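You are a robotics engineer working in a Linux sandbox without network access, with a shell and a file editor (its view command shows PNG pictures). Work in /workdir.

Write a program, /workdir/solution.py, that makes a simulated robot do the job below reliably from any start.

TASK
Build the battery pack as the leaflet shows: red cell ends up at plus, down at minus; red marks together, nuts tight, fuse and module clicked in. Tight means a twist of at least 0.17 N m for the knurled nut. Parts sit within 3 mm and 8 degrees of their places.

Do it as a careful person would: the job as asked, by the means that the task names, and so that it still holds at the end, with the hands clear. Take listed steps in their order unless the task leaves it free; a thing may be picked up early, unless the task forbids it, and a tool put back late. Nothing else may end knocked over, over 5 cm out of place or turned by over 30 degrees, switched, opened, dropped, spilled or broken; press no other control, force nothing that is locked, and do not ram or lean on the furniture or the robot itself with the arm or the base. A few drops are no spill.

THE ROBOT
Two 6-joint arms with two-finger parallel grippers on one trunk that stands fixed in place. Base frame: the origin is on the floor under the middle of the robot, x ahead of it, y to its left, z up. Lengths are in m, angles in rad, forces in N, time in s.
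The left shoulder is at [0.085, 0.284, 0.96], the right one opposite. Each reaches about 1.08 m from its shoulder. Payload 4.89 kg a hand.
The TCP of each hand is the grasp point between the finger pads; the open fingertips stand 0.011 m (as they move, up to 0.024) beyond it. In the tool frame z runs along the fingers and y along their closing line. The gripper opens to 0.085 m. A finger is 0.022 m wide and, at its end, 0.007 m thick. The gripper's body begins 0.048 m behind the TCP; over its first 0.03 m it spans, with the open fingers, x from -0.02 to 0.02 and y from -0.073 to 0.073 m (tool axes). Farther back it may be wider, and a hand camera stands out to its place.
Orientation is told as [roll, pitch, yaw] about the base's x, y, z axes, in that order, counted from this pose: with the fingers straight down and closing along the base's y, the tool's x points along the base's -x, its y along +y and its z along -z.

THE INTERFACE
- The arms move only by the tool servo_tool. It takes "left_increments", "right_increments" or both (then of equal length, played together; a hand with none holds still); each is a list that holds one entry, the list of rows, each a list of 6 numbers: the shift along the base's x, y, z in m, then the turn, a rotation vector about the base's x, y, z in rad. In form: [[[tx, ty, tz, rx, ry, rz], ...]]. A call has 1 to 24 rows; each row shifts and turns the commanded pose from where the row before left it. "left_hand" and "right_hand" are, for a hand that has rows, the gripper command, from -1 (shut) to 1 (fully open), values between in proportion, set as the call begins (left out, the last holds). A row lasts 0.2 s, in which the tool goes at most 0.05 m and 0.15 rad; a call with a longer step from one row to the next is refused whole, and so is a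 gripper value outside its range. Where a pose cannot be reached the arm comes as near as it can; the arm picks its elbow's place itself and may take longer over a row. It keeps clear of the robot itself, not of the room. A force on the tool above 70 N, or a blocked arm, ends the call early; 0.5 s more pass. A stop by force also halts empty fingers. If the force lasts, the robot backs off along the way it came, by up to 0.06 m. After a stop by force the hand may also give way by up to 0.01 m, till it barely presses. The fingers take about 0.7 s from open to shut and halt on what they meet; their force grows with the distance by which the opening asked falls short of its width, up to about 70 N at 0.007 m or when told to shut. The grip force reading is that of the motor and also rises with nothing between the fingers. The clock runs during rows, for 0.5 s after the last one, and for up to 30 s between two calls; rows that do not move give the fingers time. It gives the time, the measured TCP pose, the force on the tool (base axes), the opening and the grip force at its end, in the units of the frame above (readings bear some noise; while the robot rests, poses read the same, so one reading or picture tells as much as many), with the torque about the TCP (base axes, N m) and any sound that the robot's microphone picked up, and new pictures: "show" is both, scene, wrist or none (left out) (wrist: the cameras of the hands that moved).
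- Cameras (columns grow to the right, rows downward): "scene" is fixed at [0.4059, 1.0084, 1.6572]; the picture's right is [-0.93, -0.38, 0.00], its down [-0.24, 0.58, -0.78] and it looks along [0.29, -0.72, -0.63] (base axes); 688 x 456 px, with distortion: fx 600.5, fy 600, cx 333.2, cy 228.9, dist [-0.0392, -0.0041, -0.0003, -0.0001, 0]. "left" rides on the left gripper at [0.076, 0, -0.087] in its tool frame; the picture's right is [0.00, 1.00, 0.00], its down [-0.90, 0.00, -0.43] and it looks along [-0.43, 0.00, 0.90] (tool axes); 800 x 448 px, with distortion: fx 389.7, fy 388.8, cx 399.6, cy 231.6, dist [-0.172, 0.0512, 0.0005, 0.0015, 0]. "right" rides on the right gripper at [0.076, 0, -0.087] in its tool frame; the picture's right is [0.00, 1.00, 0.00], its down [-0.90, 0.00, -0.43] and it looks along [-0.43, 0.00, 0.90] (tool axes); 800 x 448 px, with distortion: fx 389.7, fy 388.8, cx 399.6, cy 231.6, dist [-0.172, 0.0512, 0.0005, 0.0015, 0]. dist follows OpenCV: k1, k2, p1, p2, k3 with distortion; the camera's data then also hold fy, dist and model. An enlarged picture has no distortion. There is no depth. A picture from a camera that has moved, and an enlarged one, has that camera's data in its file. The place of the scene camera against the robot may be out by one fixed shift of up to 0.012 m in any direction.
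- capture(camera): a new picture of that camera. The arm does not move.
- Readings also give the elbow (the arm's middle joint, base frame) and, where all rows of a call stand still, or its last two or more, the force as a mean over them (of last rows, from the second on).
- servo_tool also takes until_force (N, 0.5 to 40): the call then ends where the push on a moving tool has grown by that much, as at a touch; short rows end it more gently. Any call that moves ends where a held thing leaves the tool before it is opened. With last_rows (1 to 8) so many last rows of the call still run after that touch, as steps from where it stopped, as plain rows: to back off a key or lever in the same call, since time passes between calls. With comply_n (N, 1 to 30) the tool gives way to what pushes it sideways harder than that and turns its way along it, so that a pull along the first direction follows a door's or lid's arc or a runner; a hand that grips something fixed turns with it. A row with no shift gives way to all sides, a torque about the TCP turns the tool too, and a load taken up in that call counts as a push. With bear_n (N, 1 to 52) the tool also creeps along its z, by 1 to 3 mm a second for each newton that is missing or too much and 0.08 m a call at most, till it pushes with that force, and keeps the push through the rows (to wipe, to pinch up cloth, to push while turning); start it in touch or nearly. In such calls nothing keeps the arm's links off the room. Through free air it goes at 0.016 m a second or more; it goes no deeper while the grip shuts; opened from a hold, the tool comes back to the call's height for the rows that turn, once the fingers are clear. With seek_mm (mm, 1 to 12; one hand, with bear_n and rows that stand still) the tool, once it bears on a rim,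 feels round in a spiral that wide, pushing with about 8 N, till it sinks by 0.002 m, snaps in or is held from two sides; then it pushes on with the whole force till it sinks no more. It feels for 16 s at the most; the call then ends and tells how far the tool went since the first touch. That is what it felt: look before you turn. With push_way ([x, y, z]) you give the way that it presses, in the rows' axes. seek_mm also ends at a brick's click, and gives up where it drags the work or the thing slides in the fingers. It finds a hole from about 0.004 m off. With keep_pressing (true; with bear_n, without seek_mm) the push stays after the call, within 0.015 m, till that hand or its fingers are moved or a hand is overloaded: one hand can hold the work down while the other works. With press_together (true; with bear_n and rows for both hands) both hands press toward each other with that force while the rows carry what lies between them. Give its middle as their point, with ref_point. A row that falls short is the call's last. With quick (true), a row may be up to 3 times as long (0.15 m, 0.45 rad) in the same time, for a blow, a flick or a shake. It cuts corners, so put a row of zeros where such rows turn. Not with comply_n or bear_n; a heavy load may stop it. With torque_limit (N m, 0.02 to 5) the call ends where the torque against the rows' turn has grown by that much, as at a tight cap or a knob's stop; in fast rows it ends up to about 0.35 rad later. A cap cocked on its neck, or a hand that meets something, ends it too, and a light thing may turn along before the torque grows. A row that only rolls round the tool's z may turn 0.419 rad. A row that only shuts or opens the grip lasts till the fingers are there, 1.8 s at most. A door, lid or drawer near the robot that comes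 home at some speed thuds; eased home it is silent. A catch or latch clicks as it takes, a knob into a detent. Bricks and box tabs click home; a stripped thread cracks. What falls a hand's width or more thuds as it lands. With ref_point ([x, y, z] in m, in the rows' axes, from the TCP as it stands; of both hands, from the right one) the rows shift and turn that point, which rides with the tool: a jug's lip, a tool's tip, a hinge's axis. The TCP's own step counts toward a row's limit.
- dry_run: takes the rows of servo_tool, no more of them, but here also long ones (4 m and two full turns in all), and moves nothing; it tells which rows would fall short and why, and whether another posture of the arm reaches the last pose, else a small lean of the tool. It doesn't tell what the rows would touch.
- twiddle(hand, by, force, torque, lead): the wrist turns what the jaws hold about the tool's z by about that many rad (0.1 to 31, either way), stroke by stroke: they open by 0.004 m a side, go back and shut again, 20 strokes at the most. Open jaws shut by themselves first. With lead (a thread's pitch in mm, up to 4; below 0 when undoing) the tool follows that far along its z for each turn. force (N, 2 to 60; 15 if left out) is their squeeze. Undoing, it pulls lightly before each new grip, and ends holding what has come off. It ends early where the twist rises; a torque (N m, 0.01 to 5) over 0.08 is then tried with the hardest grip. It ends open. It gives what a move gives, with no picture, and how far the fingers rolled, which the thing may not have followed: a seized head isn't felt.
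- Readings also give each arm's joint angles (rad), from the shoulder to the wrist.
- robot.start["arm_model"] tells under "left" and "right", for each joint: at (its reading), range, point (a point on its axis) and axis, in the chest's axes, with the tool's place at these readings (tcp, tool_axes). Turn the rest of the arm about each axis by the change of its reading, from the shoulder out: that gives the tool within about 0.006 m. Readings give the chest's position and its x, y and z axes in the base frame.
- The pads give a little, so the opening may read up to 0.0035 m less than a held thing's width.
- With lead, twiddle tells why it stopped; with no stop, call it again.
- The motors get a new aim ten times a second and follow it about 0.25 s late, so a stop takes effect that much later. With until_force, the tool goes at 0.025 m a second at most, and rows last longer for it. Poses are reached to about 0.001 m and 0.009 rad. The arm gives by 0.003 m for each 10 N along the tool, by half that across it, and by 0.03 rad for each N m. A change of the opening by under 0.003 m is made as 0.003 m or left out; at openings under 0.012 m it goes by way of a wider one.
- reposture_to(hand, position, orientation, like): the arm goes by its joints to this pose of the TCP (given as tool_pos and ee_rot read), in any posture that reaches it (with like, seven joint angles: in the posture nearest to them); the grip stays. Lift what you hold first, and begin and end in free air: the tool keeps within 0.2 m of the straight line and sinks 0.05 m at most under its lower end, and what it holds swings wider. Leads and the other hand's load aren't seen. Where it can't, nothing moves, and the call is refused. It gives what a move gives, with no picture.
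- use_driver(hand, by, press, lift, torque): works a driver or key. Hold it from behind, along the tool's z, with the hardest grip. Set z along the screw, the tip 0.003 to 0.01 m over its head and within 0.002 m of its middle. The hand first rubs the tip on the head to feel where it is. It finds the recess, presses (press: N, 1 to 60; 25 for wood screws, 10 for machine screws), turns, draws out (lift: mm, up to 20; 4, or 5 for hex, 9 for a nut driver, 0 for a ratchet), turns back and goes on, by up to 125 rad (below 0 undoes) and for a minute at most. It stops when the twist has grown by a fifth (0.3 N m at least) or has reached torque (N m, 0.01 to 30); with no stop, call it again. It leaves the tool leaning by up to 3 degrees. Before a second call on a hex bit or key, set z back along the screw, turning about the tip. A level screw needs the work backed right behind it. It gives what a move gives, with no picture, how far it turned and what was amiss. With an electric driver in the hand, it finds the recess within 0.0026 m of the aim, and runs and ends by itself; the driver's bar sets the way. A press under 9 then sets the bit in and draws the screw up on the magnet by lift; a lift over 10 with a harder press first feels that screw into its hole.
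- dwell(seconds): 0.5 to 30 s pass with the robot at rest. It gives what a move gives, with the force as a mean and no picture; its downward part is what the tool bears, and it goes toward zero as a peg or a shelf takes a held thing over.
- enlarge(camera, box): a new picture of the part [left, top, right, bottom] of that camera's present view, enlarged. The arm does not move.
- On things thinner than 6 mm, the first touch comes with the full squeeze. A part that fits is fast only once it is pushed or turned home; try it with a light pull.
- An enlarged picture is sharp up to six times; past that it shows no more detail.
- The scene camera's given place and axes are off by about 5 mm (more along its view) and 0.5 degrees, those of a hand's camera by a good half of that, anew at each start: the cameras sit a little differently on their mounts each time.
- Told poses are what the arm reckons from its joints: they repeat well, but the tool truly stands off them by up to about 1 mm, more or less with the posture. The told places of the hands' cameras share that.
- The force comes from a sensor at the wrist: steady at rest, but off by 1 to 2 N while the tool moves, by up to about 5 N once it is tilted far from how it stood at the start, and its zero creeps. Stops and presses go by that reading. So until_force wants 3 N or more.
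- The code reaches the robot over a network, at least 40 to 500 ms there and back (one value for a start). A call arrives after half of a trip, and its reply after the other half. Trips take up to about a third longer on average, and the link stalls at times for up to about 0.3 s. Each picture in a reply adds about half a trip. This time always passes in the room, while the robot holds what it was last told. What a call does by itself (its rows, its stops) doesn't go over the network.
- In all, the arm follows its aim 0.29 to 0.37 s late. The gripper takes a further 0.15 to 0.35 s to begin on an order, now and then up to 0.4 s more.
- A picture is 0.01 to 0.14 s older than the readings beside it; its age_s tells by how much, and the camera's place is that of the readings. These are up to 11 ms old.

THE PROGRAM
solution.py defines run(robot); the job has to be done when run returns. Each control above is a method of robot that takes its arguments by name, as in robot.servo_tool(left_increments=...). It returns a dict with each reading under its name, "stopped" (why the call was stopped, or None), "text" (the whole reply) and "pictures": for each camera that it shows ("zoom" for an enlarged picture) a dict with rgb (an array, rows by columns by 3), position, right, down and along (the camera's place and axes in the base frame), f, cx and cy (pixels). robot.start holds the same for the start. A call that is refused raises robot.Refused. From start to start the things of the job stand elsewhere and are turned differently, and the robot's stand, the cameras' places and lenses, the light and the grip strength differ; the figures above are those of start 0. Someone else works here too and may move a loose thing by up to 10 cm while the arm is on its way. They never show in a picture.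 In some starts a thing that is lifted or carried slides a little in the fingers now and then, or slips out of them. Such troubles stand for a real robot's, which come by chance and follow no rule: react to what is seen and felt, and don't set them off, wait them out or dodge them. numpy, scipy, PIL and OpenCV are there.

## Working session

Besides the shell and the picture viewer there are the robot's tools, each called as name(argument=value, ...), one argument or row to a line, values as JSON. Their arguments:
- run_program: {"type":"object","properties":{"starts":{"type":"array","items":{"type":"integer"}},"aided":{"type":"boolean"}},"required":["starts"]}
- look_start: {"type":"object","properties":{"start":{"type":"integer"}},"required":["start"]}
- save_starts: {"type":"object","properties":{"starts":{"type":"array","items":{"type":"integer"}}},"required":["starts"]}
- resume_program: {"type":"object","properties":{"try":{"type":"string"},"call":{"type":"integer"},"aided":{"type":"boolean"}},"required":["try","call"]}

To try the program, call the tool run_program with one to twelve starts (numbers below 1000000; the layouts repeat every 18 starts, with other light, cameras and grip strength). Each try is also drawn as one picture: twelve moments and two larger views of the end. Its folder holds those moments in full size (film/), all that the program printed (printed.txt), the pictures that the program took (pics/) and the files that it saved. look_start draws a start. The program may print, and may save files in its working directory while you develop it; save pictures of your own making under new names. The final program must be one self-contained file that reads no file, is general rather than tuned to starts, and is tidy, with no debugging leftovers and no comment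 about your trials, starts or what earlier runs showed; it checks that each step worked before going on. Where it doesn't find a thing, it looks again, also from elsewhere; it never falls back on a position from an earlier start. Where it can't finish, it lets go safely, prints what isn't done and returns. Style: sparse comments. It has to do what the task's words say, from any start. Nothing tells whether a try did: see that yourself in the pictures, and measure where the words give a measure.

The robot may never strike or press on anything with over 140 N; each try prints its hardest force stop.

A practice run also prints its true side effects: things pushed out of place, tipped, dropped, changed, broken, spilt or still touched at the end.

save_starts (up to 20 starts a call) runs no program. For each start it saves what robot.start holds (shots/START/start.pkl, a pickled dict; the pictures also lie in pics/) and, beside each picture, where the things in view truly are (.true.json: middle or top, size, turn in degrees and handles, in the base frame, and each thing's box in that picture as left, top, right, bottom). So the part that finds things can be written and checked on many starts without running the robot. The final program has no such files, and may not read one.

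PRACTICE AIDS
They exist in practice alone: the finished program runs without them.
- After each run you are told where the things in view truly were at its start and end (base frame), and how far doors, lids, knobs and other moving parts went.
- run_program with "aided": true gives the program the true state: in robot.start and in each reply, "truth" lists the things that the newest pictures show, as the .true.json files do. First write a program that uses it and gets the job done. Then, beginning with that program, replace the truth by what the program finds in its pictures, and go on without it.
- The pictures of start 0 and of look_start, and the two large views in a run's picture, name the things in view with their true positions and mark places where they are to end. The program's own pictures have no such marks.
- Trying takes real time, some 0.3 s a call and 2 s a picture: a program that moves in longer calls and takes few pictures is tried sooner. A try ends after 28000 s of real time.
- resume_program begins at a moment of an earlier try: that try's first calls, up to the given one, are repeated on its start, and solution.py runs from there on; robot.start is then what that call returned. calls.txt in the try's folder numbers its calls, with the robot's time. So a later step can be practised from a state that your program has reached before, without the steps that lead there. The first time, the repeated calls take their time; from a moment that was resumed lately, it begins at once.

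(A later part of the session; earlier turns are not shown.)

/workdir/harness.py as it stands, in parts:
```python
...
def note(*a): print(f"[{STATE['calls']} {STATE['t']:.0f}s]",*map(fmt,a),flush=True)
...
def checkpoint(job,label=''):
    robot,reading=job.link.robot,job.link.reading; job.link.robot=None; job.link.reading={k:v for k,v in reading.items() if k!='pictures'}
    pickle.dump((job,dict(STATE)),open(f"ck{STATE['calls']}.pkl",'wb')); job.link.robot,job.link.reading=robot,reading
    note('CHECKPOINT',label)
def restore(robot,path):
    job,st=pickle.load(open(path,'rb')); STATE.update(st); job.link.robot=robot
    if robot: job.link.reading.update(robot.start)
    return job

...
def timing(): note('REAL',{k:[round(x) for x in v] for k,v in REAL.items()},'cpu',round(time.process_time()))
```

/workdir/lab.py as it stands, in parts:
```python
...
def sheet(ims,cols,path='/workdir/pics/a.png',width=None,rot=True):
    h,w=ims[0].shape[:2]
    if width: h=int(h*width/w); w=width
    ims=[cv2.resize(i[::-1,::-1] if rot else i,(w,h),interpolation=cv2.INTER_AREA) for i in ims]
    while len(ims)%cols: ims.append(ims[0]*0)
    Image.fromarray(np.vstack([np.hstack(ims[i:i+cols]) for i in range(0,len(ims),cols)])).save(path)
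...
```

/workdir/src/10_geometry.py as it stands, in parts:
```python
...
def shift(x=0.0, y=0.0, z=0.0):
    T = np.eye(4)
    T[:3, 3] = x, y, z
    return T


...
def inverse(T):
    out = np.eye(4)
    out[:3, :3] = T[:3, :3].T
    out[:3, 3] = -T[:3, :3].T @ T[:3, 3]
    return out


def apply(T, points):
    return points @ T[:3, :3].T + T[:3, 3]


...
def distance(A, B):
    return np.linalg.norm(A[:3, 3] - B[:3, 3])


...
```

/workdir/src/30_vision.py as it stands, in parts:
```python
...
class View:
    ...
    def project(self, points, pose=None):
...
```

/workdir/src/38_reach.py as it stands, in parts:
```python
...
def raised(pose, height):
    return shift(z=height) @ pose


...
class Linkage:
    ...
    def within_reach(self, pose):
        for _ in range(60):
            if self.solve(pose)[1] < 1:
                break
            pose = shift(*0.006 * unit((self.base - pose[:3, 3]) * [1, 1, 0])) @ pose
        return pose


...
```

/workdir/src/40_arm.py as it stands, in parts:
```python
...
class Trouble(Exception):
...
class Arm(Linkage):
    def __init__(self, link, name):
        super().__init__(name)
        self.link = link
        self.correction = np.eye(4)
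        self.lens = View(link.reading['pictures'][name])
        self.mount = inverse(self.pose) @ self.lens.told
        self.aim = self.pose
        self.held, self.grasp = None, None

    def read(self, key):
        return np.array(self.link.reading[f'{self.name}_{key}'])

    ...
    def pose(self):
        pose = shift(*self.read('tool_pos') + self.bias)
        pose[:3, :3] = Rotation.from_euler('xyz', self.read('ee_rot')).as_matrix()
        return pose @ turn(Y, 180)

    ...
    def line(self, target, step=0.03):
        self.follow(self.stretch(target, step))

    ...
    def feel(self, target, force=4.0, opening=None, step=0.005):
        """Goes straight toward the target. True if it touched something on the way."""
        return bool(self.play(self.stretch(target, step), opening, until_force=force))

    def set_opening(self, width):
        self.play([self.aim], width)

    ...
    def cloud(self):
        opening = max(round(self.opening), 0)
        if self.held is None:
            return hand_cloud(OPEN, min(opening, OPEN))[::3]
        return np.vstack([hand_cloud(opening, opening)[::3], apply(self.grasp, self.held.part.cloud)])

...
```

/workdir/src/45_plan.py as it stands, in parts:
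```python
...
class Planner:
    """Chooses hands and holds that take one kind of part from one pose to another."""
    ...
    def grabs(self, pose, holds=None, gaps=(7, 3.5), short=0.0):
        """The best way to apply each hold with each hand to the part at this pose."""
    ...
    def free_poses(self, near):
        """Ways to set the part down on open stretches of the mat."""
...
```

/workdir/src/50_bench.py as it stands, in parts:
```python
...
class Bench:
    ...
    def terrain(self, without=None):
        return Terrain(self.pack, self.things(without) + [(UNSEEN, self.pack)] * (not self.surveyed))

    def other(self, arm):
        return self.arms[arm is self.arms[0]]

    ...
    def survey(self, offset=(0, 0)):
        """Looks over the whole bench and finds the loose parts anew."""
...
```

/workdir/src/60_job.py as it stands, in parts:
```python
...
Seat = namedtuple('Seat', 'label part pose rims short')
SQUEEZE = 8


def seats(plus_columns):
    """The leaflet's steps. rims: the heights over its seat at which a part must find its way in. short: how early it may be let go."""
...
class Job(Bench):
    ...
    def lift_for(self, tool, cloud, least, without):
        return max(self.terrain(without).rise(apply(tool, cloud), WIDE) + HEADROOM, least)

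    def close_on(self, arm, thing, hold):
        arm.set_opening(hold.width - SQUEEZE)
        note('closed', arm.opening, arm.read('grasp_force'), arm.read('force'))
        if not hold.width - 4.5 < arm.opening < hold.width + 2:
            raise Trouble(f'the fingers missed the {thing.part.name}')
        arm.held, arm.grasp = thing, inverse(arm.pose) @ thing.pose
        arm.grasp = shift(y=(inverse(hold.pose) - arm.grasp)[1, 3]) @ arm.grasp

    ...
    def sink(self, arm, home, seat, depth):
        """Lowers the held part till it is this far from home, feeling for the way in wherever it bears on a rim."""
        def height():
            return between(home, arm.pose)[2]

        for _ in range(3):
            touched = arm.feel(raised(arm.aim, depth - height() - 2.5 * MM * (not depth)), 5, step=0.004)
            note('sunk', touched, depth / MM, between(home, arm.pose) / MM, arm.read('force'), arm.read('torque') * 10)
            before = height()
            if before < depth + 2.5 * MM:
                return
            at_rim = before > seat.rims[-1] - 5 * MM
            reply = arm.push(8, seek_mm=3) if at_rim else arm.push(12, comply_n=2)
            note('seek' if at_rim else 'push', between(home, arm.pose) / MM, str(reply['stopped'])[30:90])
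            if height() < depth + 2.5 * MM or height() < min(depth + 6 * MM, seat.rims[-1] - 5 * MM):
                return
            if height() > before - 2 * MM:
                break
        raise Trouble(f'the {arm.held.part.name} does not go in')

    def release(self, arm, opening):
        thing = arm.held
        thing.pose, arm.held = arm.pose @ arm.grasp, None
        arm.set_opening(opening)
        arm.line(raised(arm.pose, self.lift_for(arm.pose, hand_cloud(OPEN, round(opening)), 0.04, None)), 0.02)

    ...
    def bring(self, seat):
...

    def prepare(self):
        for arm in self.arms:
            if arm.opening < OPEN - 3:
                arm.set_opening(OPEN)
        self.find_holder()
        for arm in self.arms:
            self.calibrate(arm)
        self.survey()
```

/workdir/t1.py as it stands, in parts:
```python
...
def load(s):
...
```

```bash
cd /workdir && head -3 runs/013_start1/calls.txt; tail -3 runs/013_start1/calls.txt; ls runs/013_start1; head -12 runs/013_start1/printed.txt | cut -c1-200
```

```text
1 2.7 s servo_tool
2 5.9 s servo_tool
3 6.1 s capture
164 375.8 s servo_tool
165 378.1 s servo_tool
166 379.7 s servo_tool
calls.txt
ck122.pkl
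ck141.pkl
ck160.pkl
film
film.png
fits
pics
printed.txt
solution.py
[87 188s] plan cell at x -22, y -39 0.7013,0.0532,0.7846/0/0 6.20 ((right 0 35 0.00) (left 90 0 0.00) (right 0 27 0.00)) False
[89 193s] confirm cell 0.87 [ 0.1 -0.5  0.  -0.3  0.2 -0.1]
[92 201s] closed 21.30 62.7 [0.2 0.  0.1]
[96 210s] handover 0.74 [-1.5  0.  -0.4  5.  -2.5 -2.7]
[99 219s] closed 21.30 63.3 [0.2 0.3 1. ]
[104 234s] handover 0.83 [-0.1 -0.4 -1.3 11.1  2.8  3.8]
[107 241s] closed 21.30 62.6 [-0.3 -0.1 -0.3]
[112 252s]   steady 0.19 [ 1.2 -0.4  0.   0.7  0.3  0. ] slid 0.87 [ 1.3 -0.1  5.8  0.  30.2 -0. ]
[112 252s] pack 0.81 [ 0.3 -0.3  0.1  0.  -0.  -0.8]
[116 258s]   steady 0.78 [-0.3 -0.4 -0.   0.9 -1.1 -0. ] slid 0.76 [-0.3 -0.4 -0.1  1.  -1.  -0. ]
[116 258s] pack 0.82 [ 0.3 -0.2  0.2  0.1  0.  -1.6]
[118 263s] aligned [-0.3 -0.4  0.  -3.9 -1.8  5.9]
```

```bash
cd /workdir && python3 - <<'E'
p='src/60_job.py'; s=open(p).read()
s=s.replace("arm.held, arm.grasp = thing, inverse(arm.pose) @ thing.pose","arm.held, arm.hold, arm.grasp = thing, hold, inverse(arm.pose) @ thing.pose")
s=s.replace("2.5 * MM * (not depth)), 5, step=0.004)","3.5 * MM * (not depth)), 10, step=0.004)")
a=s.index("    def prepare(")
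s=s[:a]+'''    def back_off(self, arm):
        if distance(arm.pose, self.other(arm).pose) < 0.07 and arm.held is None:
            arm.line(arm.pose @ shift(z=-0.08))
        elif (lift := self.lift_for(arm.pose, arm.cloud(), 0, None)) > 0:
            arm.line(raised(arm.pose, max(lift, 0.02)), 0.01)

    def put_aside(self, arm):
        """Sets what the hand holds on an open stretch of the mat."""
        thing = arm.held
        planner = Planner(thing.part, [arm], self.pack, self.terrain())
        poses = list(planner.free_poses(arm.pose[:3, 3]))
        ways = [(grab.cost, pose @ grab.twin @ inverse(arm.grasp)) for pose in poses for grab in planner.grabs(pose, [arm.hold]).values()]
        upright = shift(*(poses[0] @ inverse(arm.grasp))[:3, 3] - arm.pose[:3, 3]) @ arm.pose
        tool = min(ways, key=lambda way: way[0])[1] if ways else arm.within_reach(upright)
        self.go(arm, raised(tool, self.lift_for(tool, arm.cloud(), HOVER, None)))
        arm.feel(raised(tool, -0.03))
        self.release(arm, arm.hold.width + 14)

    def let_go(self):
        """Empties both hands safely, wherever they were stopped."""
        for arm in self.arms:
            if arm.held and (arm.opening < max(arm.hold.width - 4.5, 1) or arm.held is self.other(arm).held):
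                arm.held = None
        for arm in sorted(self.arms, key=lambda arm: arm.held is not None):
            if arm.held is None and arm.opening < OPEN - 3:
                arm.set_opening(arm.opening + 6)
            self.back_off(arm)
            if arm.held:
                self.put_aside(arm)

    def achieve(self, seat):
        for attempt in range(ATTEMPTS):
            try:
                if attempt:
                    self.let_go()
                    self.survey(SURVEY_SHIFTS[attempt % len(SURVEY_SHIFTS)])
                return self.bring(seat)
            except Trouble as trouble:
                print(f'{seat.label}: {trouble}')
        raise Trouble(f'the {seat.label} could not be put in')

'''+s[a:]
s=s.replace("SQUEEZE = 8\n","SQUEEZE, ATTEMPTS = 8, 6\nSURVEY_SHIFTS = (-0.03, -0.05), (0, 0), (0.03, 0.06)\n")
open(p,'w').write(s)
p='src/40_arm.py'; s=open(p).read()
s=s.replace("self.held, self.grasp = None, None","self.held = self.hold = self.grasp = None")
open(p,'w').write(s)
E
cat > dev.sh <<'E'
#!/bin/bash
# dev.sh CKPATH UPTO : solution.py that goes on from a checkpoint
cat > /workdir/solution.py <<F
import sys; sys.path.insert(0,'/workdir')
from harness import *
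def run(robot):
    job=restore(robot,'/workdir/runs/$1')
    try:
        for seat in seats(job.plus_columns)[len(job.built):$2]:
            job.achieve(seat); checkpoint(job)
    except Trouble as e: note('TROUBLE',e)
    finally: timing()
F
cd /workdir && python3 -c "import harness"
E
chmod +x dev.sh; sed -i 's/^SQUEEZE, ATTEMPTS = 8, 6/SQUEEZE, ATTEMPTS = 8, 2/' src/60_job.py; ./dev.sh 013_start1/ck160.pkl 14
```

```text
(no output)
```

resume_program(
  try="013_start1",
  call=160,
)

```text
start 1: the program ran to its end; ended at 1044 s after 325 calls; force stops 0; side effects: pack lid is still touched; picture: runs/014_start1/film.png
truly, at the start (base frame, m): battery cell middle [0.65, 0.29, 0.785], turned -115.0 degrees; battery cell middle [0.65, 0.235, 0.785], turned -90.0 degrees; battery cell middle [0.65, 0.18, 0.785], turned -65.0 degrees; battery cell middle [0.661, 0.101, 0.785], turned 94.0 degrees; battery cell middle [0.69, 0.318, 0.785], turned 18.0 degrees; battery cell middle [0.742, 0.233, 0.785], turned 113.0 degrees; battery cell middle [0.698, 0.154, 0.785], turned 18.0 degrees; battery cell middle [0.701, 0.052, 0.785], turned -103.0 degrees; nylon sleeve middle [0.718, 0.104, 0.763], turned -92.0 degrees; side guard middle [0.861, -0.195, 0.788], turned -90.0 degrees; nylon sleeve middle [0.613, 0.311, 0.763], turned 61.0 degrees; side guard middle [0.861, -0.325, 0.788], turned -90.0 degrees; cell spacer middle [0.785, -0.26, 0.768], turned -90.0 degrees; contact plate middle [0.668, -0.26, 0.768], turned -90.0 degrees; knurled nut middle [0.659, 0.051, 0.756], turned -125.0 degrees; knurled nut middle [0.607, 0.226, 0.756], turned 121.0 degrees
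truly, at the end (base frame, m): battery cell middle [0.758, -0.043, 0.789], turned 169.0 degrees; battery cell middle [0.759, 0.009, 0.789], turned -166.0 degrees; battery cell middle [0.802, -0.017, 0.789], turned 147.0 degrees; battery cell middle [0.803, -0.069, 0.789], turned -53.0 degrees; battery cell middle [0.69, 0.318, 0.785], turned 18.0 degrees; battery cell middle [0.803, 0.009, 0.789], turned 38.0 degrees; battery cell middle [0.759, -0.017, 0.789], turned 73.0 degrees; battery cell middle [0.758, -0.069, 0.789], turned -36.0 degrees; nylon sleeve middle [0.781, -0.099, 0.791], turned -92.0 degrees; side guard middle [0.82, -0.028, 0.8], turned -90.0 degrees; nylon sleeve middle [0.781, 0.038, 0.791], turned 60.0 degrees; side guard middle [0.74, -0.03, 0.789], turned 90.0 degrees; cell spacer middle [0.781, -0.031, 0.814], turned -90.0 degrees; contact plate middle [0.781, -0.03, 0.855], turned -90.0 degrees; knurled nut middle [0.659, 0.051, 0.756], turned -125.0 degrees; knurled nut middle [0.607, 0.226, 0.756], turned 121.0 degrees
 ]
[416 914s] pack 0.42 [ 0.2 -0.   0.  -0.  -0.   0.1]
[420 921s]   steady 0.79 [-0.8  0.3 -0.  -2.9  0.4 -0.2] slid 0.85 [-0.3  0.4 -4.5 -1.8  1.1 -1.3]
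[420 921s] pack 0.42 [ 0.3 -0.3  0.  -0.   0.  -0.3]
[422 925s] aligned [ 0.5 -0.2 -0.2 -1.8  3.4  1. ]
[423 927s] sunk False 12.60 [-0.2  0.1 12.9  1.8 -3.4 -1. ] [0.6 0.1 0.4] [-0.1  0.8  0.1]
[426 930s] pack 0.31 [ 0.4 -0.4  0.  -0.  -0.  -0. ]
[426 930s] seated 0.75 [-0.1 -0.  -2.   0.2 -8.7 -0.4]
[426 930s] CHECKPOINT 
[426 930s] plan guard at x -40 0.8604,-0.3246,0.7871/1/-0 1.20 ((right 0 17 0.00) (right 0 9 13.70)) False
[428 936s] confirm guard 0.77 [  0.9   0.    0.   -0.2 -15.    8.9]
[431 944s] closed 2.80 58.5 [-1.1  0.2 -0.1]
[435 953s]   steady 0.78 [-0.8  0.8  0.   1.8 -0.7  3.8] slid 0.84 [-1.2  0.5  9.   0.8  0.   3.5]
[435 953s] pack 0.41 [-0.5 -1.4  0.   0.  -0.  -0.1]
[439 960s]   steady 0.87 [ 1.2  0.   0.  -1.3  0.2 -0.8] slid 0.88 [ 1.2 -0.   3.  -2.3  0.3 -1.1]
[439 960s] pack 0.38 [-0.4 -1.1  0.   0.  -0.  -0.2]
[440 963s] aligned [-0.2 -0.1  0.5  0.3 -3.5  2.4]
[441 964s] sunk False 13.70 [ 0.4  0.4 14.7  4.7 -1.5  4.6] [2.6 2.5 0.2] [ 1.4  0.5 -0.7]
[444 968s] pack 0.34 [-0.6 -1.5 -0.   0.  -0.  -0. ]
[444 968s] seated 1.00 [ -0.1  -0.   -2.    0.  -24.1  -2.9]
[444 968s] CHECKPOINT 
[444 968s] plan contact plate 0.6676,-0.2592,0.7581/0/-0 0.29 ((right 0 42 0.00) (right 0 34 0.00)) False
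[446 971s] confirm plate 0.96 [ 0.1 -0.   0.1 -2.3  3.1 -0.1]
[449 979s] closed 28.00 63.3 [-0.3  0.1  0. ]
contact plate: the right arm was stopped: stopped in row 4 (right hand): the held thing left the tool; the commanded pose is now the measured one
[474 1015s] spot 2.28 nut 0.81 0.6589,0.0517,0.7550/1/0
[474 1015s] spot 2.26 nut 0.82 0.6068,0.2268,0.7554/1/-0
[474 1015s] survey ((plate 0.6681,-0.2587,0.7577/0/-0) (fuse 0.7592,0.2971,0.7550/90/-169) (module 0.6651,-0.0308,0.7557/90/-6) (nut 0.6589,0.0517,0.7550/0/0) (nut 0.6068,0.2268,0.7554/0/0))
[474 1015s] plan contact plate 0.6681,-0.2587,0.7577/0/-0 0.29 ((right 0 42 0.00) (right 0 34 0.00)) False
[476 1024s] confirm plate 0.96 [ 0.  -0.2  0.4 -0.2  2.9  1. ]
[479 1031s] closed 28.00 63.1 [ 0.1 -0.2 -0.5]
[482 1036s]   steady 0.92 [0.1 0.8 0.3 0.2 1.1 0.8] slid 0.92 [0.  0.7 0.5 1.4 0.9 2. ]
[482 1036s] pack 0.00 [-1.8 -1.8  0.   0.   0.   0. ]
contact plate: the plate met something on its way down
[485 1044s] TROUBLE the contact plate could not be put in
[485 1044s] REAL {'servo_tool': [239, 632, 679], 'capture': [86, 67, 0]} cpu 70
```

```bash
cd /workdir && grep -v "confirm\|closed\|handover\|CHECKPOINT" runs/014_start1/printed.txt | cut -c1-170 | head -120 | grep -v "spot\|survey"
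```

```text
[160 364s] plan cell at x 22, y 13 0.6495,0.2363,0.7845/0/0 6.30 ((left 0 35 0.00) (right 90 0 0.00) (left 15 27 0.00)) False
cell at x 22, y 13: the right arm fell short
[194 430s] plan cell at x 22, y 13 0.6499,0.1812,0.7845/0/0 6.30 ((left 0 35 0.00) (right 90 0 0.00) (left 15 27 0.00)) False
[219 503s]   steady 0.80 [ 0.7 -0.9 -0.1 -0.7 -3.6  0.2] slid 0.64 [-0.1 -0.6  1.3  0.3  6.2 -0.2]
[219 503s] pack 0.86 [-0.2 -0.5 -0.1  0.  -0.  -0.5]
[223 510s]   steady 0.80 [-0.5  0.  -0.1  0.8 -1.4 -0.1] slid 0.83 [-1.3  0.   1.3  1.1  8.  -0.2]
[223 510s] pack 0.87 [-0.2 -0.9 -0.1  0.  -0.  -0.5]
[224 512s] aligned [ 0.  -0.1 -0.1 -0.4  5.4 -0.9]
[225 514s] sunk True 0.00 [-0.2  0.1 22.6  1.4 -6.4  1.2] [-0.3  0.2 -0.4] [-0.4  0.6 -0.4]
[226 533s] seek [ -0.5   1.2   0.3 -24.6   3.8  33.3] 
[229 537s] pack 0.87 [ 0.  -0.4  0.   0.  -0.   0.7]
[229 537s] seated 0.73 [ -0.1  -0.   -0.8   1.8 -10.1   0. ]
[229 537s] plan cell at x -22, y 13 0.6979,0.1549,0.7844/0/0 6.22 ((left 0 35 0.00) (right 90 0 0.00) (left 0 27 0.00)) False
[254 601s]   steady 0.84 [ 0.4 -0.4  0.  -1.1 -4.1  0. ] slid 0.84 [-0.3 -0.4  1.2 -1.1  1.8 -0. ]
[254 601s] pack 0.85 [ 0.3  0.   0.   0.  -0.   0.3]
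[257 607s]   steady 0.86 [ 0.4  0.  -0.  -1.1 -0.5  0.1] slid 0.86 [ 0.3  0.   0.  -1.  -0.3  0.1]
[257 607s] pack 0.90 [ 0.3  0.2  0.1  0.  -0.   0.4]
[257 607s] aligned [-0.  -0.   0.5 -2.   3.2  0.6]
[258 611s] sunk False 0.00 [-0.2 -0.1  0.5  0.1 -3.8 -0.6] [-1.6  0.9  7.7] [0.5 2.1 0.2]
[261 615s] pack 0.91 [ 0.1 -0.1  0.1  0.  -0.   0.1]
[261 615s] seated 0.92 [ 0.   0.   0.3 -1.1  1.7 -0. ]
[261 615s] plan cell at x 22, y 39 0.7421,0.2340,0.7845/0/0 0.27 ((left 0 35 0.00) (left 0 27 0.00)) False
[269 633s]   steady 0.76 [ 0.8 -0.6 -0.  -0.7 -2.3  0. ] slid 0.74 [ 0.8 -0.4 -0.1 -0.7 -2.2 -0. ]
[269 633s] pack 0.85 [ 0.3  0.2 -0.  -0.   0.   0.4]
[273 641s]   steady 0.68 [ 0.  -0.1 -0.1 -0.  -0.1 -0. ] slid 0.69 [ 0.8 -0.1 -1.4  1.1 -6.3 -0. ]
[273 641s] pack 0.88 [ 0.1 -0.2 -0.1 -0.   0.   0.7]
[274 644s] aligned [-0.1 -0.1 -0.6 -0.8 -4.3 -2.4]
[275 646s] sunk False 0.00 [0.2 0.2 0.2 1.3 2.3 2.4] [-1.8  0.4  7.3] [1.  1.1 0.2]
[278 650s] pack 0.87 [ 0.2  0.2 -0.   0.   0.   0.4]
[278 650s] seated 0.85 [ 0.1  0.   0.6 -3.6  0.8  0. ]
[278 650s] plan cell at x -22, y 39 0.8499,0.2220,0.7846/0/0 0.26 ((left 0 35 0.00) (left 0 27 0.00)) False
cell at x -22, y 39: the left arm was stopped: stopped in row 2 (left hand): the held thing left the tool; the commanded pose is now the measured one
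[307 695s] plan cell at x -22, y 39 0.8500,0.2207,0.7843/0/0 0.26 ((left 0 35 0.00) (left 0 27 0.00)) False
[315 722s]   steady 0.66 [ 1.2 -0.1 -0.1  1.3 -0.6 -0.1] slid 0.70 [ 2.1 -0.3 -1.7  2.  -6.2  0. ]
[315 722s] pack 0.84 [0.4 0.3 0.  0.  0.  0.2]
[319 729s]   steady 0.66 [-0.3 -0.4  0.   1.4  0.9 -0.1] slid 0.69 [ 0.7 -0.4 -1.5  1.6 -5.8  0. ]
[319 729s] pack 0.85 [0.4 0.2 0.1 0.  0.  0.4]
[319 729s] aligned [ 0.2 -0.2 -0.  -0.6 -2.3 -4. ]
[320 732s] sunk False 0.00 [ 0.4  0.1 -0.6 -0.3  2.1  4. ] [-0.9  0.   4. ] [0.3 0.1 0.2]
[323 736s] pack 0.85 [0.1 0.1 0.  0.  0.  0.1]
[323 736s] seated 0.86 [ 0.1  0.  -0.5 -2.6  4.1  0. ]
[323 736s] plan sleeve at y 68 0.6127,0.3121,0.7630/0/0 0.18 ((left 0 29 0.00) (left 0 21 0.00)) False
[331 753s]   steady 0.96 [ 0.4  0.4 -0.1 -0.1 -0.9  0. ] slid 0.96 [ 1.5  0.4 -1.5  0.4 -0.5 -0. ]
[331 753s] pack 0.87 [ 0.5 -0.3 -0.   0.  -0.   0.1]
[335 759s]   steady 0.96 [-0.   0.  -0.1 -0.2 -0.6  0. ] slid 0.97 [ 1.1  0.1 -1.5  0.4 -1.  -0. ]
[335 759s] pack 0.86 [ 0.5  0.1 -0.   0.  -0.   0.1]
[337 763s] aligned [-0.2 -0.7 -0.1 -3.  -1.   4.4]
[338 768s] sunk True 0.00 [ 0.  -0.1  0.8  3.   1.  -4.4] [ 0.6 -0.1  1.5] [-0.1  0.7  0.2]
[341 771s] pack 0.86 [ 0.7 -0.3 -0.   0.  -0.  -0.1]
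[341 771s] seated 0.71 [ 0.   0.1  0.6  0.2 -0.7 -0. ]
[341 771s] plan sleeve at y -68 0.7187,0.1048,0.7622/0/0 0.35 ((right 15 29 0.00) (right 15 21 0.00)) False
[350 793s]   steady 0.66 [ 0.   0.7  0.  -0.   0.5  0. ] slid 0.73 [-3.2  0.4  5.9  0.1 80.3 -0. ]
[350 793s] pack 0.91 [ 0.6 -0.5  0.   0.   0.  -0.9]
[354 799s]   steady 0.78 [-0.  -0.  -0.2 -0.2 -0.3  0.1] slid 0.79 [ 1.1 -0.  -1.6  0.1 -0.9 -0. ]
[354 799s] pack 0.89 [ 0.6 -0.4  0.1  0.   0.  -1.7]
[356 804s] aligned [ 0.4  0.3 -0.2  0.5 -0.2 -3.7]
[357 808s] sunk False 0.00 [-0.   0.2 -0.3  0.5 -0.1  3.7] [-1.4  1.9  8.2] [0.  1.2 0.1]
[360 812s] pack 0.90 [ 0.6 -0.5  0.   0.   0.  -1. ]
[360 812s] seated 0.62 [-0.  -0.  -1.  -1.9  0.6  0. ]
[360 812s] plan spacer 0.7857,-0.2595,0.7567/1/180 2.02 ((right 0 24 0.00) (right 0 16 11.70)) False
spacer: the right arm was stopped: stopped in row 5 (right hand): the held thing left the tool; the commanded pose is now the measured one
[390 860s] plan spacer 0.7897,-0.2524,0.7566/1/-0 2.03 ((right 0 24 0.00) (right 0 16 11.70)) False
[398 882s]   steady 0.36 [ 0.9  0.8 -0.2  2.9 12.2 -1.4] slid 0.53 [ 0.8  0.5 -3.1 -2.4 -0.5  8. ]
[398 882s] pack 0.75 [ 0.4 -1.   0.  -0.   0.  -0.1]
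[402 889s]   steady 0.54 [ 0.   0.  -0.2 -1.9  1.9  0.6] slid 0.55 [ -0.1  -0.1  -1.6  -1.8 -29.2   0.6]
[402 889s] pack 0.58 [ 0.2 -1.   0.  -0.   0.  -0.3]
[404 893s] aligned [-0.3  0.7 -0.6  1.9 -1.8  4.6]
[405 896s] sunk False 11.70 [ 0.3  0.2 12.3  1.1  0.8 -8.6] [1.5 0.5 0.1] [ 0.5  0.7 -0.3]
[408 899s] pack 0.79 [ 0.6 -1.1 -0.   0.  -0.  -0.5]
[408 899s] seated 0.46 [ 0.1 -0.   1.2  0.1  1.   0. ]
[408 899s] plan guard at x 40 0.8607,-0.1947,0.7870/1/-180 1.29 ((right 15 17 0.00) (right 15 9 12.60)) False
[416 914s]   steady 0.63 [-0.8  0.4  0.  -0.5  0.2 -0.1] slid 0.84 [  0.6   0.5   6.5   1.5 -78.4  -1. ]
[416 914s] pack 0.42 [ 0.2 -0.   0.  -0.  -0.   0.1]
[420 921s]   steady 0.79 [-0.8  0.3 -0.  -2.9  0.4 -0.2] slid 0.85 [-0.3  0.4 -4.5 -1.8  1.1 -1.3]
[420 921s] pack 0.42 [ 0.3 -0.3  0.  -0.   0.  -0.3]
[422 925s] aligned [ 0.5 -0.2 -0.2 -1.8  3.4  1. ]
[423 927s] sunk False 12.60 [-0.2  0.1 12.9  1.8 -3.4 -1. ] [0.6 0.1 0.4] [-0.1  0.8  0.1]
[426 930s] pack 0.31 [ 0.4 -0.4  0.  -0.  -0.  -0. ]
[426 930s] seated 0.75 [-0.1 -0.  -2.   0.2 -8.7 -0.4]
[426 930s] plan guard at x -40 0.8604,-0.3246,0.7871/1/-0 1.20 ((right 0 17 0.00) (right 0 9 13.70)) False
[435 953s]   steady 0.78 [-0.8  0.8  0.   1.8 -0.7  3.8] slid 0.84 [-1.2  0.5  9.   0.8  0.   3.5]
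[435 953s] pack 0.41 [-0.5 -1.4  0.   0.  -0.  -0.1]
[439 960s]   steady 0.87 [ 1.2  0.   0.  -1.3  0.2 -0.8] slid 0.88 [ 1.2 -0.   3.  -2.3  0.3 -1.1]
[439 960s] pack 0.38 [-0.4 -1.1  0.   0.  -0.  -0.2]
[440 963s] aligned [-0.2 -0.1  0.5  0.3 -3.5  2.4]
[441 964s] sunk False 13.70 [ 0.4  0.4 14.7  4.7 -1.5  4.6] [2.6 2.5 0.2] [ 1.4  0.5 -0.7]
[444 968s] pack 0.34 [-0.6 -1.5 -0.   0.  -0.  -0. ]
[444 968s] seated 1.00 [ -0.1  -0.   -2.    0.  -24.1  -2.9]
[444 968s] plan contact plate 0.6676,-0.2592,0.7581/0/-0 0.29 ((right 0 42 0.00) (right 0 34 0.00)) False
contact plate: the right arm was stopped: stopped in row 4 (right hand): the held thing left the tool; the commanded pose is now the measured one
[474 1015s] plan contact plate 0.6681,-0.2587,0.7577/0/-0 0.29 ((right 0 42 0.00) (right 0 34 0.00)) False
[482 1036s]   steady 0.92 [0.1 0.8 0.3 0.2 1.1 0.8] slid 0.92 [0.  0.7 0.5 1.4 0.9 2. ]
[482 1036s] pack 0.00 [-1.8 -1.8  0.   0.   0.   0. ]
contact plate: the plate met something on its way down
[485 1044s] TROUBLE the contact plate could not be put in
[485 1044s] REAL {'servo_tool': [239, 632, 679], 'capture': [86, 67, 0]} cpu 70
```

```bash
cd /workdir
sed -n 1,8p runs/014_start1/printed.txt | cut -c1-200; python3 sf.py runs/014_start1/fits/0398_*{0,6}_* runs/014_start1/fits/0408*height* runs/014_start1/fits/0420*_6_* runs/014_start1/fits/0426* runs/014_start1/fits/0444* runs/014_start1/fits/0482*_{6,7}_* | cut -c1-60
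```

```text
[160 364s] plan cell at x 22, y 13 0.6495,0.2363,0.7845/0/0 6.30 ((left 0 35 0.00) (right 90 0 0.00) (left 15 27 0.00)) False
[162 370s] confirm cell 0.72 [ 0.1 -0.6  0.   1.6  0.3 -0.2]
[165 378s] closed 21.30 62.9 [0.1 0.1 0.5]
cell at x 22, y 13: the right arm fell short
[194 430s] spot 2.31 sleeve 0.74 0.6126,0.3121,0.7632/1/0
[194 430s] spot 2.29 nut 0.83 0.6589,0.0519,0.7551/1/-0
[194 430s] spot 2.28 nut 0.82 0.6067,0.2272,0.7554/2/0
[194 430s] spot 2.17 sleeve 0.65 0.7186,0.1047,0.7622/1/-0
0398_0_<genexpr>_spacer.pkl 0.45 [ 0.0499  0.9456 -0.0546  1
0398_6_regard_spacer.pkl 0.36 [ -0.0685   0.2928   0.1573 -1
0408_1_height_over_spacer.pkl 0.46 [ 0.1    -0.0229 -0.8393 
0420_6_regard_guard.pkl 0.79 [ 0.0301 -0.0103  0.013  -0.388
0426_0_locate_pack_holder.pkl 0.31 [ 0.4059  0.0518  0.0052 
0426_1_height_over_guard.pkl 0.75 [-0.0535 -0.0011 -0.0088  
0444_0_locate_pack_holder.pkl 0.34 [ 0.2628  0.3063 -0.0031 
0444_1_height_over_guard.pkl 1.0 [ -0.1358  -0.0007   0.0037
0482_6_regard_plate.pkl 0.92 [-0.0904  0.2854 -0.2723 -1.095
0482_7_locate_pack_holder.pkl 0.0 [0. 0. 0. 0. 0. 0.]
```

View /workdir/pics/a.png

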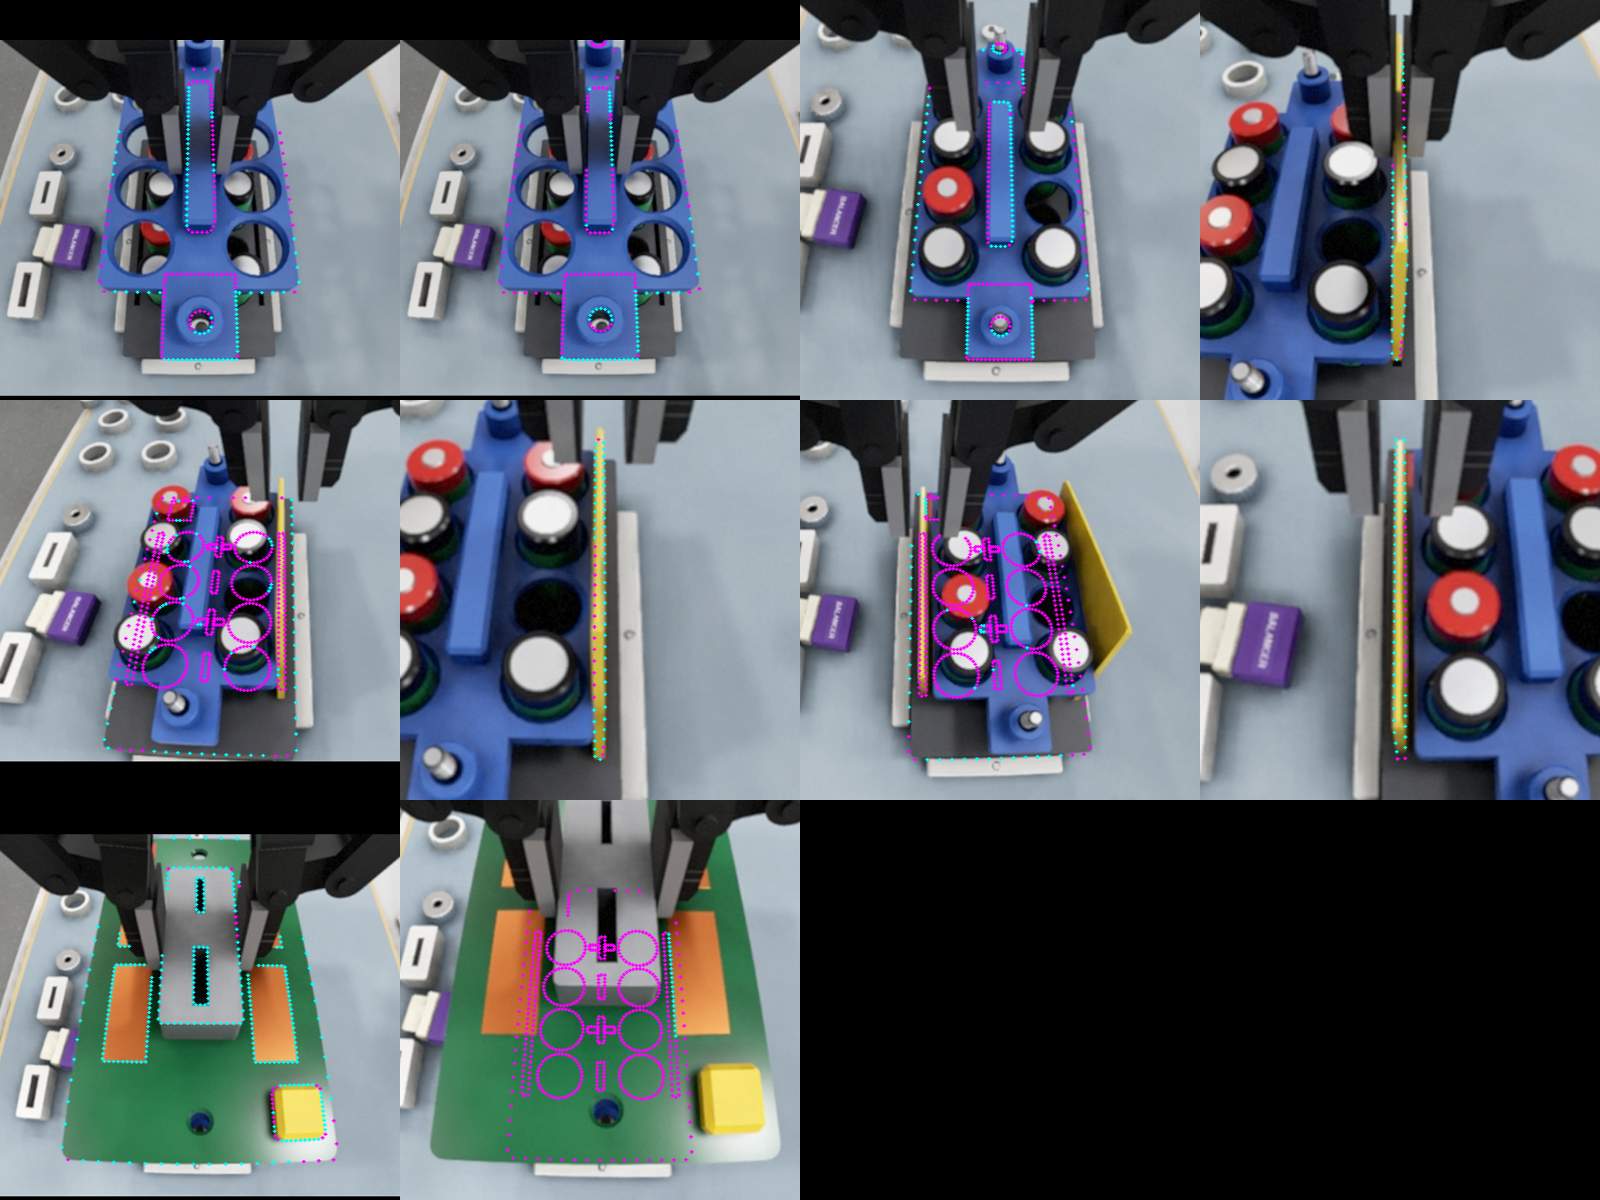

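```bash
cd /workdir && sed -n 160,175p runs/014_start1/calls.txt
```

```text
160 364.6 s capture
161 369.9 s servo_tool
162 370.1 s capture
163 371.9 s servo_tool
164 375.2 s servo_tool
165 377.6 s servo_tool
166 379.1 s servo_tool
167 383.7 s servo_tool
168 387.8 s servo_tool
169 392.1 s servo_tool
170 395.8 s servo_tool
171 399.3 s servo_tool
172 400.8 s servo_tool
173 402.6 s servo_tool
174 404.9 s servo_tool
175 405.2 s capture
```

```bash
cd /workdir && python3 - <<'E'
from lab import *
ims=[]
for n in ('0416_6','0420_6','0435_6','0439_6'):
    name,pieces,guess,views,spread,ar,k,(pose,q)=pickle.load(open(glob.glob(f'runs/014_start1/fits/{n}*')[0],'rb'))
    v=views[0]; im=cv2.resize(v.rgb[:,340:460],None,fx=3,fy=3,interpolation=cv2.INTER_CUBIC)
    tool=v.blockers[0][1]; g=inverse(tool)@pose
    for c in itertools.product((-.05,.05),(-.035,.035)):
        u,w=(v.project(apply(pose,np.array([0,*c])))-(340,0)+.5)*3-.5
        cv2.line(im,(int(u)+25,int(w)),(int(u)+50,int(w)),(255,0,255),1)
    print(g[:3,3]/MM)
    ims.append(im[:1150])
sheet(ims,4)
E
```

```text
[ 6.9063  0.4148 47.6766]
[ 7.5262  0.8264 54.1296]
[-0.0971  0.8271 45.8612]
[ 1.1204  0.8394 45.8682]
```

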